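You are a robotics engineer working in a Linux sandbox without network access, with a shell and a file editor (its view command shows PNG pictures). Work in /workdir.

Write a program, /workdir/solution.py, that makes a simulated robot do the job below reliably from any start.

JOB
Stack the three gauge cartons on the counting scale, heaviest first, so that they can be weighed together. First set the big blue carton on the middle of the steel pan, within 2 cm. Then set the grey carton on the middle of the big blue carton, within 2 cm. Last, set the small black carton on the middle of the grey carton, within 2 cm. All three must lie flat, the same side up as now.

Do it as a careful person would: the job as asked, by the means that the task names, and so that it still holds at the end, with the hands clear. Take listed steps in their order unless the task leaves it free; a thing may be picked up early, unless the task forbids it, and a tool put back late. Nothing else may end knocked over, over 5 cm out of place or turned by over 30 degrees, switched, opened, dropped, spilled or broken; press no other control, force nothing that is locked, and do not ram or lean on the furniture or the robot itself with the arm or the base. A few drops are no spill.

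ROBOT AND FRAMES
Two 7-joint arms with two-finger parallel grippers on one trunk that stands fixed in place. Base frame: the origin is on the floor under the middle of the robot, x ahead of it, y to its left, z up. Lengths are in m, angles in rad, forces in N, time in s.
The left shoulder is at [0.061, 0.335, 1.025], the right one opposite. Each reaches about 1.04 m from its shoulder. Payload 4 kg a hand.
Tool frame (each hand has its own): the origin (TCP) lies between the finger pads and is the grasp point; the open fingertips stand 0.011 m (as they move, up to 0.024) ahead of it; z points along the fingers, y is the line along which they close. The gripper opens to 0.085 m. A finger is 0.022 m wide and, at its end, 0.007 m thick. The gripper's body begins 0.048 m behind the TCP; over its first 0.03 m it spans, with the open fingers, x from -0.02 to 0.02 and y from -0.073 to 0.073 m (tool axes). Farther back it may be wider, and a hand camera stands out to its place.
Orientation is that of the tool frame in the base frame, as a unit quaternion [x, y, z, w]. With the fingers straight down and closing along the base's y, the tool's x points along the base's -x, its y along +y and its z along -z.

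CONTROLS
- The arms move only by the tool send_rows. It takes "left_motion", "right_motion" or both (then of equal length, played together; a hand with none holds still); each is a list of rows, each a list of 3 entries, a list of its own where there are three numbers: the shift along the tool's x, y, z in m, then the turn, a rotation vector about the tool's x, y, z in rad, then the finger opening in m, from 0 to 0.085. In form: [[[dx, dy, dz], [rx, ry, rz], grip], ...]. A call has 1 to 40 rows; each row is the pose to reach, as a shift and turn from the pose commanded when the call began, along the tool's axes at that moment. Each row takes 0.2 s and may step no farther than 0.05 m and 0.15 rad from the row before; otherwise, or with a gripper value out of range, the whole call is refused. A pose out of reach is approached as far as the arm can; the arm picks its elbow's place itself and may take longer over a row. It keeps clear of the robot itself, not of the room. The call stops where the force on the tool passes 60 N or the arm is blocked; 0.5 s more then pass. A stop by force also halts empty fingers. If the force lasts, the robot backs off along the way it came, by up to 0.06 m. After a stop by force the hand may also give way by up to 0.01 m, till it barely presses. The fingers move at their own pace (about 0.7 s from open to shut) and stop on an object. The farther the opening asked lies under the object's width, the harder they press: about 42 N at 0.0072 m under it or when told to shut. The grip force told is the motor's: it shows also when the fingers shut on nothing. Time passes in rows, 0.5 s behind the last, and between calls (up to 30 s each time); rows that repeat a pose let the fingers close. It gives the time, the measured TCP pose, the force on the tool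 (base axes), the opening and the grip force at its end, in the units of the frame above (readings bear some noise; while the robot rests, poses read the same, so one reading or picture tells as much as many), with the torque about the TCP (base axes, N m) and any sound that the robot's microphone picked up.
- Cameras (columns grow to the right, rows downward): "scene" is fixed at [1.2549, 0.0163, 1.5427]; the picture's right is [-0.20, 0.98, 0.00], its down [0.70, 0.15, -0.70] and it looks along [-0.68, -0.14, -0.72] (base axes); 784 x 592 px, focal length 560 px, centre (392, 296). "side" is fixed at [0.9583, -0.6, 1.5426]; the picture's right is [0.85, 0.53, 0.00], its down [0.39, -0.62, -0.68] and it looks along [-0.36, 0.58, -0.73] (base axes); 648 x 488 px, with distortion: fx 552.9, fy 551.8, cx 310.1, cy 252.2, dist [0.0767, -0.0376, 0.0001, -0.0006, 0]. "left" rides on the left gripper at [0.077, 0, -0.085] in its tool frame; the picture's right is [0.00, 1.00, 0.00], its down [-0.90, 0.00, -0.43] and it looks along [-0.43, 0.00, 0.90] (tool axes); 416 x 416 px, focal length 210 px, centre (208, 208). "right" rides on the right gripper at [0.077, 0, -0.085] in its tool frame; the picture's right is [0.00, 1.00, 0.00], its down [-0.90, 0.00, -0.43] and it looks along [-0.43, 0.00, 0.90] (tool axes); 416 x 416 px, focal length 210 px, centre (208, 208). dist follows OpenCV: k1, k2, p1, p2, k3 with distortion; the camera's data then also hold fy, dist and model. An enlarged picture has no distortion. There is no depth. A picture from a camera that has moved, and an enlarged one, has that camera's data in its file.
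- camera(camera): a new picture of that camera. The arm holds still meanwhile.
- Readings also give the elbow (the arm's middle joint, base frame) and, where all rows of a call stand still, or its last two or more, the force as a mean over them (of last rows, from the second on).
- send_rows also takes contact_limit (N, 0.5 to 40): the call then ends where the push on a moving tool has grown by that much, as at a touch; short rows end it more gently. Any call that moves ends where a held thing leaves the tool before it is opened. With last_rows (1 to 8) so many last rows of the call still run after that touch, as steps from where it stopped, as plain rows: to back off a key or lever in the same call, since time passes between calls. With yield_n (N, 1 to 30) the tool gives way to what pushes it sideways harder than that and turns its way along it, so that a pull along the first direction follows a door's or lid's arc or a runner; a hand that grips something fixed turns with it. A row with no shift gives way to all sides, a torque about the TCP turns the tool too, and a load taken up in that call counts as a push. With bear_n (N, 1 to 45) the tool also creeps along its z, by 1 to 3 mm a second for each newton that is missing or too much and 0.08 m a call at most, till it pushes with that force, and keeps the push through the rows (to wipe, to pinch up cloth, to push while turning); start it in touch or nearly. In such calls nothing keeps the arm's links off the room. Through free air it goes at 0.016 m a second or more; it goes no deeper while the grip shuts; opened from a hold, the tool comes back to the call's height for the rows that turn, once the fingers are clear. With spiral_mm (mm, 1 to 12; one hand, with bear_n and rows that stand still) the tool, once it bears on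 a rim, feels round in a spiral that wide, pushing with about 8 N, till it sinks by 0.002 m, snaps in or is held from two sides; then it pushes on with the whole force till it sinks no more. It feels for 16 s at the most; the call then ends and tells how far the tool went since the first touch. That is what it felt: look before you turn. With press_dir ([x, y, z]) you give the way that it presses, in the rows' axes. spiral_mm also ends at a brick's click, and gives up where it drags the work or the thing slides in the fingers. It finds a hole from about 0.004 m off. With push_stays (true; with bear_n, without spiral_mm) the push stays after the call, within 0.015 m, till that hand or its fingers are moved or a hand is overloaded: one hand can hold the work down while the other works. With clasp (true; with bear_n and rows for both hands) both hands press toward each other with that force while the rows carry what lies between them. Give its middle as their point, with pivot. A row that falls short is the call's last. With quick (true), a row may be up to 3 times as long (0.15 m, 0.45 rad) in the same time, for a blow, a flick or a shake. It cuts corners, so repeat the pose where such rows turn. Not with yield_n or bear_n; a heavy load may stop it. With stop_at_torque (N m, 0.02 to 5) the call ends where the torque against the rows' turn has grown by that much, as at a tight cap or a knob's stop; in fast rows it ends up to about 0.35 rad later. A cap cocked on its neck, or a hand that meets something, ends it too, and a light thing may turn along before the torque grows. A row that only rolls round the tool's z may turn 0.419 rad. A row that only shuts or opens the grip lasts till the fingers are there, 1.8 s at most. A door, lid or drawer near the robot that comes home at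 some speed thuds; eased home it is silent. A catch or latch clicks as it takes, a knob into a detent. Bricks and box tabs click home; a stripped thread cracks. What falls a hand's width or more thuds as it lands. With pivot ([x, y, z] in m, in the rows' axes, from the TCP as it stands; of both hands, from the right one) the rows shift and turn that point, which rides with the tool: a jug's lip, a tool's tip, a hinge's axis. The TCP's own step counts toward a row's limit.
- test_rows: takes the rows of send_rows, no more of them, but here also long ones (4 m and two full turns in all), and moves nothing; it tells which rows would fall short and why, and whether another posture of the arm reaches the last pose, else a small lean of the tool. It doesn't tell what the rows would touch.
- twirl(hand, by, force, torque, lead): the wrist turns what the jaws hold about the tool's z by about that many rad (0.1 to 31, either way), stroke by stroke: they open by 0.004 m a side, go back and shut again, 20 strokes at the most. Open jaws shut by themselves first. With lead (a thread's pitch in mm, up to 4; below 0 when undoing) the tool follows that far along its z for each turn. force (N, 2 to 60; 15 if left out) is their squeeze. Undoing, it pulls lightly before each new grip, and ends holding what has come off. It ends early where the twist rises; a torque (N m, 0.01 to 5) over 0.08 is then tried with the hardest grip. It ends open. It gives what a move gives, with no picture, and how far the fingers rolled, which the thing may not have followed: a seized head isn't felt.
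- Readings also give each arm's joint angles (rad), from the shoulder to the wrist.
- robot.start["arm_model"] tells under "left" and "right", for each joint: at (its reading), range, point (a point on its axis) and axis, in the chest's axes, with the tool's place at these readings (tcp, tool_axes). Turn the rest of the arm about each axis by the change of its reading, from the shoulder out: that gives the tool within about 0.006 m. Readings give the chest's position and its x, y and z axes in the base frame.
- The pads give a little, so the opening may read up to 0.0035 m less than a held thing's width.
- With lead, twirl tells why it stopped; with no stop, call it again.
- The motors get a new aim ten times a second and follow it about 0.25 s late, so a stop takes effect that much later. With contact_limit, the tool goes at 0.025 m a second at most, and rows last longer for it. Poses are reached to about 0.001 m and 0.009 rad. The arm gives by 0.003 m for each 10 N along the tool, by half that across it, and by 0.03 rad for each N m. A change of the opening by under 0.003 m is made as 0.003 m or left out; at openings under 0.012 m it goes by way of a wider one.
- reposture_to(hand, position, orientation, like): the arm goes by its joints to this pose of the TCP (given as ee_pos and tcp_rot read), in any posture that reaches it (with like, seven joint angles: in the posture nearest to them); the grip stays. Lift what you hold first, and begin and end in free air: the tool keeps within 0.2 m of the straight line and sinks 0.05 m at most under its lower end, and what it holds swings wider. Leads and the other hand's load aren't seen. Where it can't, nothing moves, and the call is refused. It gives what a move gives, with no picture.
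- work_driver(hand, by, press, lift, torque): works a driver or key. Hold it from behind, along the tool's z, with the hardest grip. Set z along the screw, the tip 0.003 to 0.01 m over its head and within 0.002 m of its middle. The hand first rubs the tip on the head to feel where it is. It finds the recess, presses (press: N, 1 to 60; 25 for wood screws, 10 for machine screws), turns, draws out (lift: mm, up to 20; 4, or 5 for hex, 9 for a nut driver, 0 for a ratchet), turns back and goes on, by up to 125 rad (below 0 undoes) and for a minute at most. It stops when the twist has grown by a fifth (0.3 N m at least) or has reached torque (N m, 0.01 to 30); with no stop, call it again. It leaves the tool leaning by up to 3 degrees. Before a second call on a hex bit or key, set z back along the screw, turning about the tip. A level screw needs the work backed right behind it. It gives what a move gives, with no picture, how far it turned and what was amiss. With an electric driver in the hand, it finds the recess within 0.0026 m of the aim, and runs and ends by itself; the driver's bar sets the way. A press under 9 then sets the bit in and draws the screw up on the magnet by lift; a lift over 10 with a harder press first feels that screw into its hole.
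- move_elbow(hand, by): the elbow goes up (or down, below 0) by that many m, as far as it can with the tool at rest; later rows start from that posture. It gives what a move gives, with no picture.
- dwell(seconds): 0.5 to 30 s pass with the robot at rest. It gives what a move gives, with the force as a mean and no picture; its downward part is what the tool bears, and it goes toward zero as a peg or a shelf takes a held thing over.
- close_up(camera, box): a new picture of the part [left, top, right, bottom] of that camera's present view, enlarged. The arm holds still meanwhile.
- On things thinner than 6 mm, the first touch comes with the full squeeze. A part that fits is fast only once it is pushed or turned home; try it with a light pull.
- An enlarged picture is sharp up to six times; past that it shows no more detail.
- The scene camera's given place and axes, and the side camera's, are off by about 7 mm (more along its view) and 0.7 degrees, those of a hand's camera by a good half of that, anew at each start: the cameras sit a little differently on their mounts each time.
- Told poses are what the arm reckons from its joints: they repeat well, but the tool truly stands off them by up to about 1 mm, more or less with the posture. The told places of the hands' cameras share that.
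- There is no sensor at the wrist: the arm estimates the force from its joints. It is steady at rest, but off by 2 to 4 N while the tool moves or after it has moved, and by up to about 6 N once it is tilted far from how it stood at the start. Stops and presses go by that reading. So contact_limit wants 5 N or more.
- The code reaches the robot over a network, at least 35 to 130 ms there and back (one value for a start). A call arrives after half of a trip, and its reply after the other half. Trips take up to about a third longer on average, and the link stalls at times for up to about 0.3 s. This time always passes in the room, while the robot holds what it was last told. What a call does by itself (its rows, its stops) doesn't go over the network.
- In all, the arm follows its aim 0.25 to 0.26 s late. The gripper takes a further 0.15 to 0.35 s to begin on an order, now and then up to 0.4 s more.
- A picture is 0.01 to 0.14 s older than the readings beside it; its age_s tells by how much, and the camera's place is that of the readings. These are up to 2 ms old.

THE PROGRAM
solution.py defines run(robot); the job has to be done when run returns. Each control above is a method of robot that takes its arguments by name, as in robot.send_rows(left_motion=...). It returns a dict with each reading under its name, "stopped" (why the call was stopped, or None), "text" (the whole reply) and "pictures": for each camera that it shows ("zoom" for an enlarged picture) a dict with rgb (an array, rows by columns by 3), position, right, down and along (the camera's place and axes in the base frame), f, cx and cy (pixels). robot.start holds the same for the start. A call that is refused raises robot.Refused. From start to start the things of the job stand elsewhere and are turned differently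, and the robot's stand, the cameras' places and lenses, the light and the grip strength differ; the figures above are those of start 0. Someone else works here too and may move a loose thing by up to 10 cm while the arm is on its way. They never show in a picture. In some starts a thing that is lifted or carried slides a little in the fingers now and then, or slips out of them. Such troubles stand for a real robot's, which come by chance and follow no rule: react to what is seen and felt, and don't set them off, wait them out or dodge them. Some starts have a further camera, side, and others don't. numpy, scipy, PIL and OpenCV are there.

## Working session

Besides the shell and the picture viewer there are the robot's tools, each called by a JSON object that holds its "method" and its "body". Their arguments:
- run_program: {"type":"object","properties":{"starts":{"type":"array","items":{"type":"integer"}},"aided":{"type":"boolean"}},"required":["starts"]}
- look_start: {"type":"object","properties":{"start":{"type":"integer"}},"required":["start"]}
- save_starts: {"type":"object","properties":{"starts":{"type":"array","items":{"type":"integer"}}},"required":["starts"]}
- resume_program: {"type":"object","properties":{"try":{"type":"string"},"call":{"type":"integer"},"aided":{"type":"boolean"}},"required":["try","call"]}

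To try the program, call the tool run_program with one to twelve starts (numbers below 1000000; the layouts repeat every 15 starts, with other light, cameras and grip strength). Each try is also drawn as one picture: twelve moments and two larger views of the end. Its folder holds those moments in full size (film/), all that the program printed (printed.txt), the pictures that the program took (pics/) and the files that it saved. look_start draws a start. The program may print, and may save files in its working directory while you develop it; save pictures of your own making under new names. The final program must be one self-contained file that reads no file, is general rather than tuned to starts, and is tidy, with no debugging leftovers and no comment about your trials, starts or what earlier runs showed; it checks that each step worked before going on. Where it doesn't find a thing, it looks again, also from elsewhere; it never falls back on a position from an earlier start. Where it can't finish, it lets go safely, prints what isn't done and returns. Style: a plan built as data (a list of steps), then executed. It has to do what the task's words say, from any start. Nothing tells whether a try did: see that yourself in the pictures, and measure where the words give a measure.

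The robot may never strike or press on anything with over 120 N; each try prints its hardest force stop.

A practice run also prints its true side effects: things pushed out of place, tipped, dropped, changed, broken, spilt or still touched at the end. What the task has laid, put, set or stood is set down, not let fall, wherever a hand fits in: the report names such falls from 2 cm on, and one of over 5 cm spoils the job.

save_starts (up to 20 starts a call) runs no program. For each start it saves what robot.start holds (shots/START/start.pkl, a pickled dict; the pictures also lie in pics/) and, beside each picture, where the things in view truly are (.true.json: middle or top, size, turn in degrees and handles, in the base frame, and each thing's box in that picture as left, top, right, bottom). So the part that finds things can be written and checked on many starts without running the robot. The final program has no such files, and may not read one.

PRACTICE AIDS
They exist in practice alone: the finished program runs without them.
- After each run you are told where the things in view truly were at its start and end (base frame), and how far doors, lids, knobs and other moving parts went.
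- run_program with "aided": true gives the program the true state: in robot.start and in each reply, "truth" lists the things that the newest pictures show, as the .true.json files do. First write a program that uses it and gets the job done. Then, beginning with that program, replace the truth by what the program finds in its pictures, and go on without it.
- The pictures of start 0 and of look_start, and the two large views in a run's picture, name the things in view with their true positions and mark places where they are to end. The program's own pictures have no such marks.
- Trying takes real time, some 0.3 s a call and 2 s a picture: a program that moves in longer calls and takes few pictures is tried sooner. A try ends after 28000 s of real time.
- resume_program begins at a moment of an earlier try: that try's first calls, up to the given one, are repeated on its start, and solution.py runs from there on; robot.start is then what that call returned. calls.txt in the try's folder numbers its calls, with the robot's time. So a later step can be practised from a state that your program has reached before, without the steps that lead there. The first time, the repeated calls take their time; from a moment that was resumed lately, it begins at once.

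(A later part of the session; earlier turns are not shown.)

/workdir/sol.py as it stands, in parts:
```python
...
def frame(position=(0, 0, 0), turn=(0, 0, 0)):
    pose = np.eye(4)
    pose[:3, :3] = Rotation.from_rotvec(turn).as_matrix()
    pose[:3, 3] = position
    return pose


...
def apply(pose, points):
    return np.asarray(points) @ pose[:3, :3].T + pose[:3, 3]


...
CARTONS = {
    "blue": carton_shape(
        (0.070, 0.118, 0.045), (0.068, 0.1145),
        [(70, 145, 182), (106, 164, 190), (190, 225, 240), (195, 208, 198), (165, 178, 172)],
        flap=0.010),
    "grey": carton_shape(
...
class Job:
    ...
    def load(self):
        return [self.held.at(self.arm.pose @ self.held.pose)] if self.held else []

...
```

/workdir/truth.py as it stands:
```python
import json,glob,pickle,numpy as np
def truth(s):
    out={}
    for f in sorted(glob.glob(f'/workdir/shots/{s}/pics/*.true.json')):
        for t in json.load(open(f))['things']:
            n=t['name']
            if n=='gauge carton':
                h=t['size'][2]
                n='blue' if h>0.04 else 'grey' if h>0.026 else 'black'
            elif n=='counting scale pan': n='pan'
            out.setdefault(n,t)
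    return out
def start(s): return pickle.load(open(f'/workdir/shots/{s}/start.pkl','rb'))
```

```bash
cd /workdir; cat ik.py tl.py t19.py; cat runs/007_start5/dbg.txt | cut -c1-200 | sed -n 14,70p
```

```text
from t12 import *
np.set_printoptions(precision=2,suppress=True,linewidth=200)
def fk(m,q):
    T=np.eye(4); el=None
    for i in range(7):
        if i==3: el=apply(T,m['point'][3])
        R=frame(turn=np.array(m['axis'][i])*(q[i]-m['at'][i])); p=np.array(m['point'][i]); R[:3,3]=p-R[:3,:3]@p; T=T@R
    P=frame(m['tcp']); P[:3,:3]=np.array(m['tool_axes']).T
    return raised(T@P,1.025),el+[0,0,1.025]
def ik(m,P,el,q0):
    def f(q):
        T,e=fk(m,q); s,t=step_between(P,T); return np.r_[s*100,t*30,(e-el)]
    lo,hi=np.array(m['range']).T
    r=least_squares(f,np.clip(q0,lo+.01,hi-.01),bounds=(lo,hi)); return r.x,np.abs(r.fun[:6]).max(),fk(m,r.x)[1]
if __name__=='__main__':
  d=start(0); rng=np.random.default_rng(0)
  for h,sg in (('right',-1),('left',1)):
    m=d['arm_model'][h]
    for az,head,tilt,r in ((0,0,40,.55),(30,45,40,.55),(-30,0,40,.55),(0,0,5,.4),(30,30,55,.9)):
        a=np.radians(-sg*az); P=tool_pose([.06+r*np.cos(a),sg*.335+r*np.sin(a),1.0],np.radians(-sg*head),np.radians(tilt))
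        el=np.array([.06,sg*.335,1.025])+apply(level((0,0,0),a),[.2,sg*.2,.31])
        S=[]
        for k in range(12):
            q,e,E=ik(m,P,el,rng.uniform(-2,2,7))
            if e<.1 and np.linalg.norm(E-el)<.25 and q[1]>-.1 and not any(np.abs(q-s).max()<.1 for s in S): S.append(q); print(h,az,head,tilt,r,q,E)
from sol import *
from truth import *
from dev import sheet
import time,sys,pickle
np.set_printoptions(precision=1,suppress=True,linewidth=200)
def tpose(T,k):
    t=T[k]
    if k=='pan': return level(t['top'],np.radians(t['yaw']))
    return level([*t['centre'][:2],t['foot_top_z'][1]],np.radians(t['yaw']))@frame((0,.004 if k=='blue' else 0,0))
def tr(lst):
    T={}
    for t in lst:
        if t['name']=='gauge carton': h=min(t['size']); T['blue' if h>.04 else 'grey' if h>.026 else 'black']=t
        if t['name']=='counting scale pan': T['pan']=t
    return T
def hv(cam,e,side='right'):
    r=e['reading']; T=frame(r[side+'_ee_pos'],Rotation.from_quat(r[side+'_tcp_rot']).as_rotvec())
    return View(cam,e['pic'],[Thing('hand',hand_shape(round(r[side+'_width'],4)),T)])
def err(P,Q):
    s,t=step_between(P,Q); return np.r_[s*1000,np.degrees(t)]
def fixed(d):
    parts=[p for h in('left','right') for p in Arm(None,h,d).parts]
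    return [View(Camera(.006,.009),d['pictures'][c],parts) for c in('scene','side') if c in d['pictures']]
def benchpic(b):
    o=np.zeros(b.strangeness.shape+(3,),np.uint8); f=np.isfinite(b.strangeness)
    o[f]=np.clip(b.strangeness[f]*700+70,0,255)[:,None]; o[~f]=(0,0,90); o[b.to_clutter==0]=(255,0,0); o[(b.to_edge>0)&(b.to_edge<.004)]=(0,255,0)
    return o[::-1]
from tl import *
D=pickle.load(open('bench.pkl','rb'))
for s in range(15):
    d=start(s); T=truth(s); S=Scene(Thing('scale',SCALE,tpose(T,'pan'))); b=S.bench
    if s in D: S0,V,F,tray=D[s]; S.cartons=dict(S0.cartons); b.learn_tones(V[:3],[S.scale]); b.update(V[1:4],S.things())
    else:
        loc=apply(inverse(S.scale.pose),b.points); b.to_clutter=np.ones(b.near_scale.shape); b.to_edge=ndimage.distance_transform_edt((loc[...,0]>-.225)&(loc[...,1]>-.42))*b.CELL
    S.cartons={k:Thing(k,CARTONS[k],tpose(T,k)) for k in CARTONS}
    arms=[Arm(None,h,d) for h in('left','right')]; base=S.scale; out=f'{s:2d}'
    for k in CARTONS:
        t0=time.time(); c=S.cartons[k]; g=plan_grasp(S,c,stack_goals(c.shape,base),[(arms[0],1.5),(arms[1],0)],[])
        if g is None:
            p=plan_drag(S,c,arms[1],.02); out+=f' | {k} DRAG {p and (apply(inverse(c.pose),c.middle+p[1])*1000,np.degrees(np.arccos(-p[0][2,2])).round())} {time.time()-t0:.1f}s'
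            c=S.cartons[k]=c.at(shifted(c.pose,p[1])); g=plan_grasp(S,c,stack_goals(c.shape,base),[(arms[0],1.5),(arms[1],0)],[])
        w=plan_way_out(S,c,g); sk=hand_skin(g.local,c.shape.width); tool=c.pose@g.local
        out+=f' | {k} {g.arm.side[0]} tilt{np.degrees(np.arctan2(g.local[1,2],-g.local[2,2])):.0f} y{g.local[1,3]*1000:.0f} d{-sk[:,2].min()*1000:.0f} gap{(g.opening-c.shape.width)*500:.1f} cl{S.clearance(hand_skin(tool,g.opening),k)*1000:.0f} yaw{np.degrees(wrap(yaw_of(g.goal)-yaw_of(base.pose))):.0f} sl{g.arm.slack(g.goal@g.local,HOVER)*1000:.0f}'+(f' out{w is not None and w[:2]*1000}' if w is None or w.any() else '')+f' {time.time()-t0:.1f}s'
        base=S.cartons[k]=c.at(g.goal)
    print(out)
    pic#10 right
  measure blue [86.1 85.7] [669.5 117.5 844.9] yaw-45 err[ 2.1  1.7 -1.6] tilt 3/0
  measure grey [ 81.8 100. ] [ 663.7 -157.6  834. ] yaw-46 err[ 0.9  2.9 -0. ] tilt 0/0
  measure black [ 88.5 100. ] [ 783.5 -192.8  818. ] yaw-44 err[-0.4  2.6 -0. ] tilt 0/0
  inspect True [886.2  63.6 888. ] [ 3.7 -3.9 -3.4 -5.1  2.6 -4.8]
FIND blue cpu23
    pic#11 right
  measure blue [86.9 93.5] [671.4 118.6 845. ] yaw-45 err[ 2.6  3.8 -1.5] tilt 3/0
DRAG blue [14.2 14.1  0. ] cpu25
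    send r t72 [672.5 118.2 873.8] w 0.0205 g 0.0 f [2.4, -0.9, 2.0] stopped in row 12 (right hand): the force on the tool changed by as much as was asked; the
    send r t74 [671.8 118.4 873.8] w 0.0205 g 0.1 f [2.3, 2.0, 1.5] stopped in row 7 (right hand): the force on the tool changed by as much as was asked; the 
  feel_down 10.1
    send r t76 [685.  133.2 872.6] w 0.0205 g 0.9 f [-2.5, 0.6, 5.9] 
FIND blue cpu25
    pic#12 right
  measure blue [87.1 97.8] [682.3 129.5 845. ] yaw-45 err[ 2.   4.3 -1.5] tilt 1/0
DRAG blue [14.1 14.2  0. ] cpu28
    send r t90 [682.  129.7 873.1] w 0.0198 g 0.3 f [-0.9, 0.2, 0.7] stopped in row 12 (right hand): the force on the tool changed by as much as was asked; the
    send r t92 [682.3 129.7 873.1] w 0.0198 g 0.1 f [-0.4, -0.7, 0.2] stopped in row 5 (right hand): the force on the tool changed by as much as was asked; the 
  feel_down 9.4
    send r t93 [696.2 144.1 871. ] w 0.0198 g 0.1 f [-0.8, -1.3, 8.3] 
FIND blue cpu28
    pic#13 right
  measure blue [ 84.5 100. ] [690.6 135.4 845. ] yaw-45 err[2.3 3.  0.5] tilt 0/0
DRAG blue [14.1 14.2  0. ] cpu31
    send r t108 [689.9 135.9 871.5] w 0.0198 g 0.4 f [1.7, -0.1, 1.9] stopped in row 13 (right hand): the force on the tool changed by as much as was asked; the
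    send r t110 [690.1 135.1 871.5] w 0.0198 g 0.3 f [1.6, 1.9, -0.1] stopped in row 6 (right hand): the force on the tool changed by as much as was asked; the 
  feel_down 7.8
    send r t112 [703.8 148.9 871.2] w 0.0198 g 1.2 f [-2.9, -2.4, 7.7] 
FIND blue cpu31
    pic#14 right
  measure blue [ 83.8 100. ] [702.3 146.6 845. ] yaw-44 err[1.9 3.  0.5] tilt 0/0
DRAG blue [14.  14.3  0. ] cpu34
    send r t125 [702.3 146.1 871.6] w 0.0198 g 0.1 f [0.6, 1.2, 3.0] stopped in row 10 (right hand): the force on the tool changed by as much as was asked; the
    send r t127 [701.9 146.3 871.5] w 0.0198 g 0.2 f [0.2, 0.3, 2.8] stopped in row 6 (right hand): the force on the tool changed by as much as was asked; the 
  feel_down 7.8
    send r t128 [715.7 161.8 871. ] w 0.0198 g 0.6 f [0.5, -2.3, 5.6] 
FIND blue cpu34
    pic#15 right
  measure blue [ 84.4 100. ] [712.  156.8 845. ] yaw-45 err[2.3 3.7 0.5] tilt 0/0
DRAG blue [14.1 14.2  0. ] cpu37
    send r t142 [704.9 154.8 870.7] w 0.0195 g 0.1 f [0.9, -1.0, 0.9] stopped in row 12 (right hand): the force on the tool changed by as much as was asked; the
    send r t144 [704.3 155.6 870.6] w 0.0195 g 0.2 f [0.9, 0.3, 1.5] stopped in row 5 (right hand): the force on the tool changed by as much as was asked; the 
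  feel_down 7.9
    send r t145 [719.5 169.5 870.3] w 0.0195 g 0.1 f [-0.8, -1.0, 5.9] 
FIND blue cpu37
    pic#16 right
  measure blue [82.8 97.8] [723.3 166.5 845. ] yaw-45 err[2.7 3.6 0.5] tilt 0/0
DRAG blue [-18.5  -7.6   0. ] cpu40
    send r t160 [717.  164.4 870.6] w 0.0205 g 0.2 f [-0.1, 0.8, 0.5] stopped in row 13 (right hand): the force on the tool changed by as much as was asked; the
    send r t162 [716.7 164.5 870.6] w 0.0205 g 0.0 f [2.0, -0.3, 0.5] stopped in row 5 (right hand): the force on the tool changed by as much as was asked; the 
  feel_down 7.9
    send r t163 [700.6 158.4 870.2] w 0.0205 g 0.0 f [3.5, 1.4, 7.1] 
FIND blue cpu40
    pic#17 right
  measure blue [86.1 97.8] [716.9 164.5 845. ] yaw-47 err[2.1 3.4 0.5] tilt 0/0
DRAG blue [14.7 13.5  0. ] cpu43
```

```bash
cd /workdir; cat > solution.py <<'EOF'
def run(robot):
    print(robot.start['text'][:1500])
    for i in range(3):
        r=robot.dwell(seconds=1.0)
        print(r['t'],r['right_ee_pos'],r['right_tcp_rot'],r['right_joint angles'],r['right_elbow'],r['right_force'])
    print(robot.test_rows(right_motion=[[[0,0,0],[0,0,0],0.065]])['text'])
    r=robot.send_rows(right_motion=[[[0,0,0],[0,0,0],0.065]]*3)
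    print(r['text'])
    print(robot.start.get('arm_model',{}).get('right',{}).get('range'))
EOF
```

```text
(no output)
```

{"method": "resume_program", "body": {"try": "007_start7", "call": 47, "aided": true}}

```text
start 7: the program ran to its end; ended at 84 s after 5 calls; force stops 0; side effects: gauge box is still touched; picture: runs/008_start7/film.png
truly, at the start (base frame, m): gauge carton middle [0.619, 0.049, 0.822], turned -45.0 degrees; counting scale pan top [0.919, 0.099, 0.888], turned -45.0 degrees; gauge carton middle [0.66, -0.071, 0.817], turned -45.0 degrees; gauge carton middle [0.791, -0.238, 0.809], turned -45.0 degrees
truly, at the end (base frame, m): gauge carton middle [0.913, 0.095, 0.911], turned -48.0 degrees; counting scale pan top [0.919, 0.099, 0.888], turned -45.0 degrees; gauge carton middle [0.66, -0.071, 0.817], turned -45.0 degrees; gauge carton middle [0.791, -0.238, 0.809], turned -45.0 degrees; scale pan middle [0.919, 0.099, 0.883], slid to 0.0002 (shut -0.002, open 0.006); counting scale one piece button middle [0.759, -0.033, 0.847], slid to -0.0 (shut 0.0, open 0.003); counting scale tare button middle [0.709, 0.016, 0.847], slid to -0.0 (shut 0.0, open 0.003); counting scale power switch middle [0.824, -0.11, 0.845], turned to 0.0 degrees (shut 0.0, open 70.0); large hex nut middle [0.891, -0.253, 0.812], turned -63.0 degrees; first sorting bench top drawer middle [0.806, -0.141, 0.665], slid to 0.0 (shut 0.0, open 0.38); felt dauber middle [1.174, 0.382, 0.841], turned -45.0 degrees; large hex nut middle [0.928, -0.287, 0.812], turned -43.0 degrees; oil pad tin middle [1.245, 0.325, 0.811], turned 135.0 degrees; large hex nut middle [0.843, -0.304, 0.812], turned -70.0 degrees; grey counting tray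 middle [0.904, -0.313, 0.81], turned -43.0 degrees; large hex nut middle [0.964, -0.321, 0.812], turned -59.0 degrees
truly, parts that move: counting scale tare button slides from 0 (shut) to 3 (open) mm: -0 at the start, -0 to -0 on the way, -0 at the end; counting scale one piece button slides from 0 (shut) to 3 (open) mm: -0 at the start, -0 to -0 on the way, -0 at the end; counting scale power switch turns from 0 (shut) to 70 (open) degrees: 0 at the start, 0 to 0 on the way, 0 at the end; scale pan slides from -2 (shut) to 6 (open) mm: -0 at the start, -0 to 0.2 on the way, 0.2 at the end; first sorting bench top drawer slides from 0 (shut) to 380 (open) mm: 0 at the start, 0 to 0 on the way, 0 at the end
t: 78.0
left_ee_pos: [0.3034, 0.4497, 1.1494]
left_tcp_rot: [0.0, 1.0, 0.0, 0.0]
left_force: [-0.2, -0.6, 2.0]
left_torque: [0.16, -0.14, 0.09]
left_width: 0.0851
left_grasp_force: 0.2
left_joint angles: [1.11, -0.417, 1.014, 1.648, 0.356, 1.716, 3.058]
left_elbow: [-0.0059, 0.482, 1.4121]
right_ee_pos: [0.915, 0.0961, 0.9429]
right_tcp_rot: [0.834, 0.297, 0.421, -0.2]
right_force: [0.4, 0.5, -4.0]
right_torque: [-0.16, -0.34, -0.24]
right_width: 0.0699
right_grasp_force: 20.8
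right_joint angles: [0.311, 1.3, -0.246, 0.351, -0.312, 0.642, 0.585]
right_elbow: [0.447, -0.2112, 1.1391]
right joints allow a turn about the tool's z of: [3.665, -2.618]
chest position: [0.0004, 0.0002, 1.0249]
chest axes: [[1.0, 0.0, -0.0001], [0.0, 1.0, 0.0], [0.0001, 0.0, 1.0]]
79.5 [0.915, 0.0949, 0.9427] [0.834, 0.297, 0.419, -0.2] [0.311, 1.3, -0.244, 0.349, -0.312, 0.648, 0.581] [0.447, -0.2112, 1.1391] [0.7, 0.0, -4.1]
81.2 [0.915, 0.0949, 0.9428] [0.834, 0.297, 0.419, -0.2] [0.311, 1.3, -0.244, 0.347, -0.312, 0.648, 0.581] [0.447, -0.2112, 1.1391] [0.8, 0.1, -4.1]
82.8 [0.915, 0.0949, 0.9427] [0.834, 0.297, 0.419, -0.2] [0.311, 1.3, -0.244, 0.347, -0.312, 0.648, 0.581] [0.4472, -0.211, 1.1379] [0.8, 0.1, -4.2]
every row is in reach
t: 84.1
left_ee_pos: [0.3034, 0.4496, 1.1494]
left_tcp_rot: [0.0, 1.0, 0.0, 0.0]
left_force: [-0.2, -0.3, 2.0]
left_mean force: [-0.25, -0.41, 1.97]
left_torque: [0.1, -0.13, 0.09]
left_width: 0.0851
left_grasp_force: 0.1
left_joint angles: [1.11, -0.417, 1.014, 1.648, 0.356, 1.716, 3.058]
left_elbow: [-0.0059, 0.482, 1.4121]
right_ee_pos: [0.915, 0.0949, 0.9427]
right_tcp_rot: [0.834, 0.297, 0.419, -0.2]
right_force: [0.8, 0.1, -4.1]
right_mean force: [0.78, 0.13, -4.15]
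right_torque: [-0.17, -0.39, -0.25]
right_width: 0.0696
right_grasp_force: 20.7
right_joint angles: [0.311, 1.3, -0.244, 0.347, -0.312, 0.648, 0.581]
right_elbow: [0.4472, -0.211, 1.1379]
right joints allow a turn about the tool's z of: [3.665, -2.618]
chest position: [0.0004, 0.0002, 1.0249]
chest axes: [[1.0, 0.0, -0.0001], [0.0, 1.0, 0.0], [0.0001, 0.0, 1.0]]
[[-3.05433, 3.05433], [-2.19911, 2.19911], [-3.05433, 3.05433], [0.03491, 2.53073], [-3.05433, 3.05433], [-2.04204, 2.04204], [-3.05433, 3.05433]]
```

```bash
cd /workdir; cat > t20.py <<'EOF'
import glob,pickle,numpy as np
for d in sorted(glob.glob('runs/00[4-7]_*')):
    try: L=pickle.load(open(d+'/log.pkl','rb'))
    except Exception as e: continue
    try: print(d, np.round(sorted(e['reading']['right_joint angles'][3] for e in L)[:4],3))
    except Exception as e: print(d,e)
EOF
python t20.py
cat > solution.py <<'EOF'
import numpy as np
from scipy.spatial.transform import Rotation as Ro
def run(robot):
    def show(r,s):
        z=Ro.from_quat(r['right_tcp_rot']).as_matrix()[:,2]; w=np.array(r['right_ee_pos'])-.3095*z-[.061,-.335,1.025]
        print(s,r['t'],r['right_ee_pos'],'tilt %.1f span %.4f'%(np.degrees(np.arccos(-z[2])),np.linalg.norm(w)),r['right_joint angles'],r['right_force'],r['stopped'])
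    r=robot.start; show(r,'start')
    for i in range(4):
        rows=[[[0,0,-0.01],[0,0,0],0.065]]*2
        print(robot.test_rows(right_motion=rows)['text'])
        r=robot.send_rows(right_motion=rows); show(r,'back')
    for i in range(7):
        rows=[[[0.004,0,0.007],[0,0,0],0.065]]*2
        print(robot.test_rows(right_motion=rows)['text'])
        r=robot.send_rows(right_motion=rows); show(r,'fwd')
EOF
```

```text
runs/004_start0 [1.014 1.045 1.052 1.056]
runs/004_start2 [1.176 1.203 1.21  1.223]
runs/004_start6 [0.822 0.871 0.876 0.895]
runs/004_start8 [1.004 1.042 1.044 1.049]
runs/005_start1 [1.604 1.62  1.738 1.754]
runs/005_start11 [0.908 0.916 1.042 1.311]
runs/005_start13 [0.663 0.675 0.813 1.114]
runs/005_start3 [0.836 0.916 0.932 1.182]
runs/005_start5 [0.342 0.393 0.654 1.033]
runs/005_start9 [0.654 0.709 0.813 1.117]
runs/006_start0 [0.311 0.382 0.443 0.48 ]
runs/007_start1 [0.843 0.843 0.843 0.911]
runs/007_start11 [0.695 0.737 0.745 0.784]
runs/007_start14 [0.335 0.436 0.515 0.548]
runs/007_start2 [0.538 0.616 0.826 0.853]
runs/007_start3 [0.456 0.592 0.728 0.744]
runs/007_start5 [0.634 0.641 0.716 0.834]
runs/007_start7 [0.56  0.595 0.712 0.745]
runs/007_start9 [0.581 0.597 0.607 0.649]
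```

{"method": "resume_program", "body": {"try": "007_start7", "call": 47, "aided": true}}

```text
start 7: the program ran to its end; ended at 93 s after 22 calls; force stops 0; side effects: gauge box is still touched; picture: runs/009_start7/film.png
truly, at the start (base frame, m): gauge carton middle [0.619, 0.049, 0.822], turned -45.0 degrees; counting scale pan top [0.919, 0.099, 0.888], turned -45.0 degrees; gauge carton middle [0.66, -0.071, 0.817], turned -45.0 degrees; gauge carton middle [0.791, -0.238, 0.809], turned -45.0 degrees
truly, at the end (base frame, m): gauge carton middle [0.919, 0.101, 0.911], turned -48.0 degrees; counting scale pan top [0.919, 0.099, 0.888], turned -45.0 degrees; gauge carton middle [0.66, -0.071, 0.817], turned -45.0 degrees; gauge carton middle [0.791, -0.238, 0.809], turned -45.0 degrees; scale pan middle [0.919, 0.099, 0.883], slid to 0.0003 (shut -0.002, open 0.006); counting scale power switch middle [0.824, -0.11, 0.845], turned to 0.0 degrees (shut 0.0, open 70.0); large hex nut middle [0.891, -0.253, 0.812], turned -63.0 degrees; first sorting bench top drawer middle [0.806, -0.141, 0.665], slid to 0.0 (shut 0.0, open 0.38); felt dauber middle [1.174, 0.382, 0.841], turned -45.0 degrees; large hex nut middle [0.928, -0.287, 0.812], turned -43.0 degrees; oil pad tin middle [1.245, 0.325, 0.811], turned 135.0 degrees; large hex nut middle [0.843, -0.304, 0.812], turned -70.0 degrees; grey counting tray middle [0.904, -0.313, 0.81], turned -43.0 degrees; compression platen middle [1.103, 0.481, 0.815], turned -45.0 degrees; large hex nut middle [0.964, -0.321, 0.812], turned -59.0 degrees
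truly, parts that move: scale pan slides from -2 (shut) to 6 (open) mm: 0.2 at the start, -0 to 0.3 on the way, 0.3 at the end; counting scale one piece button slides from 0 (shut) to 3 (open) mm: -0 at the start, -0 to -0 on the way, -0 at the end; counting scale tare button slides from 0 (shut) to 3 (open) mm: -0 at the start, -0 to -0 on the way, -0 at the end; counting scale power switch turns from 0 (shut) to 70 (open) degrees: 0 at the start, 0 to 0 on the way, 0 at the end; first sorting bench top drawer slides from 0 (shut) to 380 (open) mm: 0 at the start, 0 to 0 on the way, 0 at the end
start 78.0 [0.915, 0.0961, 0.9429] tilt 55.5 span 0.7247 [0.311, 1.3, -0.246, 0.351, -0.312, 0.642, 0.585] [0.4, 0.5, -4.0] None
every row is in reach
back 79.6 [0.9087, 0.0892, 0.9426] tilt 55.0 span 0.7181 [0.295, 1.262, -0.258, 0.435, -0.318, 0.609, 0.6] [0.1, -0.7, -4.0] stopped in row 2 (right hand): the arm was blocked; the commanded pose is now the measured one
every row is in reach
back 81.5 [0.9029, 0.083, 0.9469] tilt 54.8 span 0.7122 [0.279, 1.227, -0.271, 0.503, -0.321, 0.586, 0.614] [0.7, -1.0, -5.0] None
every row is in reach
back 82.6 [0.8959, 0.077, 0.946] tilt 54.4 span 0.7055 [0.264, 1.196, -0.284, 0.576, -0.326, 0.557, 0.632] [0.9, 0.0, -5.3] None
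every row is in reach
back 83.8 [0.891, 0.0717, 0.9545] tilt 54.6 span 0.6995 [0.25, 1.162, -0.297, 0.63, -0.33, 0.536, 0.644] [0.3, -0.2, -5.6] None
every row is in reach
fwd 85.6 [0.8979, 0.0762, 0.9606] tilt 55.1 span 0.7064 [0.264, 1.182, -0.283, 0.567, -0.325, 0.565, 0.628] [0.6, -0.8, -5.9] None
every row is in reach
fwd 87.5 [0.9029, 0.0823, 0.9569] tilt 54.8 span 0.7134 [0.281, 1.216, -0.265, 0.494, -0.318, 0.604, 0.604] [0.6, -0.4, -5.1] None
every row is in reach
fwd 88.6 [0.909, 0.0876, 0.9504] tilt 54.5 span 0.7213 [0.298, 1.264, -0.246, 0.398, -0.309, 0.653, 0.576] [1.3, 0.6, -4.8] None
every row is in reach
fwd 89.7 [0.9134, 0.0932, 0.9429] tilt 54.1 span 0.7277 [0.318, 1.316, -0.227, 0.291, -0.3, 0.709, 0.546] [0.6, 0.1, -4.8] None
every row is in reach
fwd 90.8 [0.9193, 0.098, 0.943] tilt 54.1 span 0.7348 [0.34, 1.395, -0.202, 0.103, -0.288, 0.81, 0.499] [-0.3, 0.3, -4.2] None
right hand would fall short: row 1, 2 (row 1: joint 4 at its end (1 is at the shoulder); short by 0.006 m and 0.0 rad; no clear posture reaches the last pose from here; it does with the tool turned by [0.349, -0.384, -0.052] rad about the base axes)
fwd 91.8 [0.9206, 0.1002, 0.9427] tilt 54.3 span 0.7359 [0.349, 1.424, -0.194, 0.037, -0.283, 0.84, 0.485] [0.5, -0.2, -4.3] None
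right hand would fall short: row 1, 2 (row 1: joint 4 at its end (1 is at the shoulder); short by 0.007 m and 0.0 rad; no clear posture reaches the last pose from here; it does with the tool turned by [0.349, -0.384, -0.052] rad about the base axes)
fwd 92.8 [0.9211, 0.1006, 0.9427] tilt 54.4 span 0.7358 [0.349, 1.422, -0.195, 0.044, -0.283, 0.833, 0.485] [-0.4, -0.7, -4.6] None
```

```bash
cd /workdir; cat > t21.py <<'EOF'
from tl import *
import glob
np.set_printoptions(precision=3)
for d in sorted(glob.glob('runs/00[67]_*')):
    L=pickle.load(open(d+'/log.pkl','rb')); out=d[5:]
    for e in L:
        r=e['reading']
        if e['camera']=='right' and r['right_grasp_force']>5:
            T=frame(r['right_ee_pos'],Rotation.from_quat(r['right_tcp_rot']).as_rotvec()); sh=np.array([.061,-.335,1.025])
            E=np.array(r['right_elbow'])-sh; W=apply(T,(0,0,-.3095))-sh; P=T[:3,3]-sh; u=E[:2]/np.linalg.norm(E[:2])
            w=r['right_width']; k='B' if w>.06 else 'g/k'
            out+=f"\n   {k} w{w:.4f} M0 {(1.977*E+1.952*W+1.038*P)[:2]@u:.3f} rt {P[:2]@u:.3f} M(.5) {(1.977*E+1.952*W+1.538*P)[:2]@u:.3f} fz {r['right_force'][2]} j{np.round(r['right_joint angles'],2)}"
    print(out)
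for s in range(15):
    T=truth(s); p=np.array(T['pan']['top']); print(s,p,'R %.3f L %.3f'%(np.linalg.norm(p[:2]-[.061,-.335]),np.linalg.norm(p[:2]-[.061,.335])),[np.round(T[k]['centre'][:2],2) for k in CARTONS])
EOF
python t21.py; grep -h "g 2[0-9]\.\|g 1[0-9]\." runs/007_start2/dbg.txt | cut -c1-110
```

```text
006_start0
   B w0.0692 M0 2.928 rt 0.831 M(.5) 3.344 fz -4.8 j[ 0.15  1.16 -0.76  0.59  0.49  0.86  0.32]
   B w0.0692 M0 3.002 rt 0.846 M(.5) 3.425 fz -4.7 j[ 0.22  1.2  -0.75  0.38  0.48  1.05  0.36]
   g/k w0.0496 M0 2.088 rt 0.573 M(.5) 2.375 fz -2.8 j[-0.26  0.76 -0.83  1.35  0.34  0.59  0.34]
   g/k w0.0496 M0 2.985 rt 0.846 M(.5) 3.408 fz -1.1 j[ 0.24  1.17 -0.71  0.31  0.42  1.12  0.38]
   g/k w0.0496 M0 2.940 rt 0.837 M(.5) 3.359 fz -2.9 j[ 0.19  1.13 -0.72  0.44  0.42  1.02  0.36]
   g/k w0.0484 M0 2.362 rt 0.650 M(.5) 2.687 fz -0.8 j[-0.25  0.85 -0.82  1.05  0.29  0.8   0.48]
   g/k w0.0484 M0 2.902 rt 0.832 M(.5) 3.318 fz -2.2 j[ 0.18  1.09 -0.67  0.48  0.34  1.    0.37]
007_start1
   B w0.0691 M0 2.263 rt 0.555 M(.5) 2.540 fz -5.1 j[ 2.26 -1.01  1.83  1.13 -2.14 -1.4   2.95]
   B w0.0691 M0 2.271 rt 0.558 M(.5) 2.551 fz -6.5 j[ 2.28 -1.    1.83  1.11 -2.14 -1.41  2.96]
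   g/k w0.0496 M0 1.333 rt 0.289 M(.5) 1.477 fz -3.0 j[-1.19  0.69 -1.4   1.64  0.75  1.21 -0.3 ]
   g/k w0.0496 M0 2.270 rt 0.566 M(.5) 2.553 fz -2.9 j[-0.78  0.96 -1.18  1.01  0.88  1.41 -0.12]
   g/k w0.0496 M0 2.198 rt 0.551 M(.5) 2.474 fz -4.5 j[-0.83  0.94 -1.2   1.1   0.89  1.31 -0.15]
   g/k w0.0488 M0 2.316 rt 0.576 M(.5) 2.604 fz -2.4 j[-1.    0.94 -1.19  0.84  0.82  1.54  0.25]
   g/k w0.0488 M0 2.308 rt 0.583 M(.5) 2.600 fz -1.3 j[-0.74  0.94 -1.16  0.91  0.85  1.47 -0.05]
007_start11
   B w0.0700 M0 2.876 rt 0.850 M(.5) 3.301 fz -4.2 j[ 0.49  1.    0.31  0.78 -0.73  0.81  0.74]
   g/k w0.0500 M0 2.135 rt 0.683 M(.5) 2.477 fz -2.6 j[ 0.35  0.56  0.14  1.48 -0.76  0.61  1.06]
   g/k w0.0500 M0 2.852 rt 0.847 M(.5) 3.276 fz -2.5 j[ 0.48  0.97  0.3   0.74 -0.66  0.87  0.68]
   g/k w0.0488 M0 2.495 rt 0.759 M(.5) 2.874 fz -0.5 j[ 0.22  0.74  0.19  1.06 -0.71  0.88  0.99]
   g/k w0.0488 M0 2.831 rt 0.844 M(.5) 3.253 fz -0.3 j[ 0.48  0.95  0.31  0.7  -0.64  0.92  0.63]
007_start14
   B w0.0689 M0 3.058 rt 0.906 M(.5) 3.511 fz -8.9 j[ 0.35  1.14  0.1   0.52 -0.6   0.78  0.72]
   g/k w0.0497 M0 2.397 rt 0.731 M(.5) 2.763 fz -5.4 j[ 0.08  0.72 -0.16  1.29 -0.76  0.55  1.2 ]
   g/k w0.0497 M0 3.062 rt 0.904 M(.5) 3.514 fz -5.6 j[ 0.34  1.15  0.1   0.44 -0.59  0.86  0.71]
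   g/k w0.0483 M0 2.622 rt 0.779 M(.5) 3.012 fz -3.4 j[ 0.    0.84 -0.15  1.01 -0.74  0.72  1.19]
   g/k w0.0483 M0 3.050 rt 0.899 M(.5) 3.500 fz -3.1 j[ 0.33  1.14  0.09  0.34 -0.55  0.95  0.65]
007_start2
   B w0.0696 M0 2.911 rt 0.835 M(.5) 3.328 fz -6.0 j[ 0.6   1.05  0.46  0.62 -0.67  1.03  0.53]
   g/k w0.0499 M0 2.049 rt 0.671 M(.5) 2.385 fz -2.9 j[ 0.48  0.52  0.21  1.56 -0.8   0.56  1.04]
   g/k w0.0499 M0 2.778 rt 0.832 M(.5) 3.194 fz -4.5 j[ 0.59  0.92  0.36  0.85 -0.71  0.82  0.66]
   g/k w0.0488 M0 1.848 rt 0.529 M(.5) 2.113 fz -2.0 j[ 0.5   0.58  0.3   1.85 -0.71  0.53  1.11]
   g/k w0.0488 M0 1.793 rt 0.530 M(.5) 2.057 fz -0.1 j[ 0.34  0.56  0.11  1.94 -0.83  0.38  1.28]
   g/k w0.0488 M0 2.012 rt 0.666 M(.5) 2.345 fz -2.5 j[ 0.41  0.48  0.1   1.52 -0.6   0.58  0.84]
   g/k w0.0488 M0 2.747 rt 0.830 M(.5) 3.162 fz -1.5 j[ 0.54  0.88  0.23  0.83 -0.53  0.82  0.56]
007_start3
   B w0.0695 M0 2.958 rt 0.884 M(.5) 3.400 fz -6.1 j[ 0.59  1.06  0.36  0.73 -0.77  0.72  0.66]
   g/k w0.0496 M0 2.068 rt 0.619 M(.5) 2.377 fz -2.1 j[ 0.1   0.72 -0.79  1.47 -2.3  -0.43  2.73]
   g/k w0.0496 M0 1.646 rt 0.517 M(.5) 1.904 fz -0.6 j[ 0.28  0.55 -0.04  2.19 -2.25  0.36  2.68]
   g/k w0.0491 M0 2.182 rt 0.711 M(.5) 2.537 fz -4.8 j[ 0.54  0.58  0.21  1.5  -0.9   0.5   1.09]
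   g/k w0.0491 M0 2.997 rt 0.880 M(.5) 3.437 fz -4.0 j[ 0.56  1.09  0.42  0.46 -0.7   1.    0.53]
   g/k w0.0485 M0 2.265 rt 0.723 M(.5) 2.627 fz -1.0 j[ 0.37  0.61  0.13  1.34 -0.79  0.66  1.06]
   g/k w0.0485 M0 2.927 rt 0.875 M(.5) 3.365 fz -3.4 j[ 0.54  1.01  0.3   0.59 -0.68  0.9   0.62]
007_start5
007_start7
007_start9
   B w0.0696 M0 3.020 rt 0.892 M(.5) 3.466 fz -2.6 j[ 0.41  1.11 -0.    0.58 -0.36  0.74  0.52]
0 [0.849 0.029 0.888] R 0.868 L 0.845 [array([ 0.52, -0.1 ]), array([ 0.63, -0.18]), array([ 0.7 , -0.37])]
1 [ 0.67  -0.53   0.888] R 0.639 L 1.058 [array([ 0.37, -0.37]), array([ 0.38, -0.44]), array([ 0.57, -0.72])]
2 [0.778 0.099 0.888] R 0.838 L 0.755 [array([ 0.45, -0.1 ]), array([ 0.53, -0.16]), array([ 0.73, -0.24])]
3 [0.813 0.134 0.888] R 0.886 L 0.778 [array([0.51, 0.1 ]), array([ 0.51, -0.05]), array([ 0.68, -0.08])]
4 [0.884 0.064 0.888] R 0.915 L 0.866 [array([ 0.58, -0.09]), array([ 0.71, -0.17]), array([ 0.74, -0.28])]
5 [0.884 0.064 0.888] R 0.915 L 0.866 [array([0.66, 0.12]), array([ 0.66, -0.16]), array([ 0.78, -0.2 ])]
6 [0.849 0.099 0.888] R 0.900 L 0.823 [array([ 0.5 , -0.03]), array([ 0.65, -0.11]), array([ 0.68, -0.2 ])]
7 [0.919 0.099 0.888] R 0.962 L 0.890 [array([0.62, 0.05]), array([ 0.66, -0.07]), array([ 0.79, -0.24])]
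8 [0.849 0.029 0.888] R 0.868 L 0.845 [array([ 0.52, -0.16]), array([ 0.6 , -0.21]), array([ 0.68, -0.28])]
9 [0.848 0.099 0.888] R 0.899 L 0.822 [array([0.52, 0.02]), array([ 0.7 , -0.17]), array([ 0.74, -0.22])]
10 [0.848 0.17  0.888] R 0.935 L 0.804 [array([0.51, 0.11]), array([ 0.55, -0.04]), array([ 0.69, -0.09])]
11 [0.813 0.064 0.888] R 0.851 L 0.799 [array([ 0.54, -0.09]), array([ 0.54, -0.2 ]), array([ 0.78, -0.21])]
12 [0.849 0.028 0.888] R 0.868 L 0.846 [array([ 0.56, -0.1 ]), array([ 0.66, -0.19]), array([ 0.81, -0.27])]
13 [0.849 0.099 0.888] R 0.900 L 0.823 [array([0.54, 0.01]), array([ 0.64, -0.07]), array([ 0.68, -0.23])]
14 [0.884 0.064 0.888] R 0.915 L 0.866 [array([ 0.6 , -0.17]), array([ 0.66, -0.22]), array([ 0.8, -0.3])]
    send r t75 [450.8 -98.1 838.9] w 0.0696 g 14.6 f [-1.6, -1.5, 1.2] 
    send r t77 [450.6 -97.4 873.1] w 0.0696 g 14.1 f [-1.7, -0.1, -5.4] 
    send r t79 [450.1 -97.7 952.3] w 0.0696 g 14.4 f [-1.4, 1.5, -5.2] 
    send r t83 [776.3  96.9 951.3] w 0.0696 g 14.8 f [-2.5, -0.3, -6.0] 
    send r t86 [777.   96.7 939.3] w 0.0696 g 14.3 f [-0.6, 0.6, -6.0] 
    send r t88 [776.9  96.4 926.5] w 0.0696 g 14.5 f [-1.9, -1.9, -1.4] stopped in row 11 (right hand): the fo
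    send r t90 [776.6  96.  926. ] w 0.0696 g 15.1 f [-2.3, -1.9, 1.1] stopped in row 5 (right hand): the forc
    send r t107 [ 528.3 -158.1  831.3] w 0.0499 g 15.2 f [-1.4, 1.7, 0.3] 
    send r t108 [ 528.6 -158.4  865.6] w 0.0499 g 15.1 f [-0.2, 0.4, -5.0] 
    send r t110 [ 528.1 -158.4  989.8] w 0.0499 g 15.0 f [-1.8, 0.6, -4.0] 
    send r t113 [ 656.4  -26.3 1003.6] w 0.0499 g 15.0 f [-1.9, -0.8, -2.9] 
    send r t117 [775.1  94.2 989.3] w 0.0499 g 14.7 f [-2.5, 0.7, -4.5] 
    send r t119 [775.4  94.7 975.6] w 0.0499 g 14.9 f [-1.1, 0.4, -3.1] 
    send r t122 [774.8  94.1 962.9] w 0.0499 g 14.8 f [-1.6, 1.8, -0.4] stopped in row 13 (right hand): the fo
    send r t124 [774.9  94.  961.7] w 0.0499 g 14.7 f [-3.3, 0.7, 4.6] 
    send r t144 [ 737.1 -234.1  826. ] w 0.0488 g 14.5 f [-3.1, -0.6, 0.7] 
    send r t146 [ 736.8 -233.8  859.9] w 0.0488 g 14.7 f [-2.0, 0.3, -3.4] 
    send r t146 [ 737.  -233.8  860. ] w 0.0488 g 14.4 f [-1.9, 0.0, -3.5] 
    send r t149 [ 550.6 -129.1  852. ] w 0.0488 g 14.3 f [-1.6, -2.3, -2.0] 
    send r t151 [ 550.3 -129.8  851.5] w 0.0488 g 14.8 f [-2.2, -1.2, -0.1] 
    send r t154 [ 551.6 -128.   838.1] w 0.0488 g 14.8 f [-2.0, 0.8, -0.4] 
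    send r t157 [ 551.2 -128.9  825.9] w 0.0488 g 14.2 f [-1.3, 0.8, 0.9] stopped in row 13 (right hand): the 
    send r t159 [ 551.2 -128.5  825.7] w 0.0488 g 14.5 f [-2.2, 0.5, 0.6] stopped in row 5 (right hand): the f
    send r t172 [ 540.6 -138.2  825.6] w 0.0488 g 12.5 f [-1.6, -0.6, -0.7] 
    send r t174 [ 539.9 -138.3  859.3] w 0.0488 g 12.3 f [-1.9, 0.8, -3.7] 
    send r t176 [ 539.5 -138.  1017.6] w 0.0488 g 12.7 f [-0.1, 1.2, -1.6] 
    send r t178 [ 652.   -25.6 1032.2] w 0.0488 g 12.5 f [-1.0, 0.4, -2.5] 
    send r t182 [ 772.4   92.1 1017.3] w 0.0488 g 12.9 f [-3.2, -1.0, -1.5] 
    send r t184 [ 772.6   91.7 1005.3] w 0.0488 g 12.5 f [-2.9, 0.1, -0.3] 
    send r t188 [772.5  93.  990.3] w 0.0488 g 12.1 f [-2.6, 0.0, 4.5] 
```

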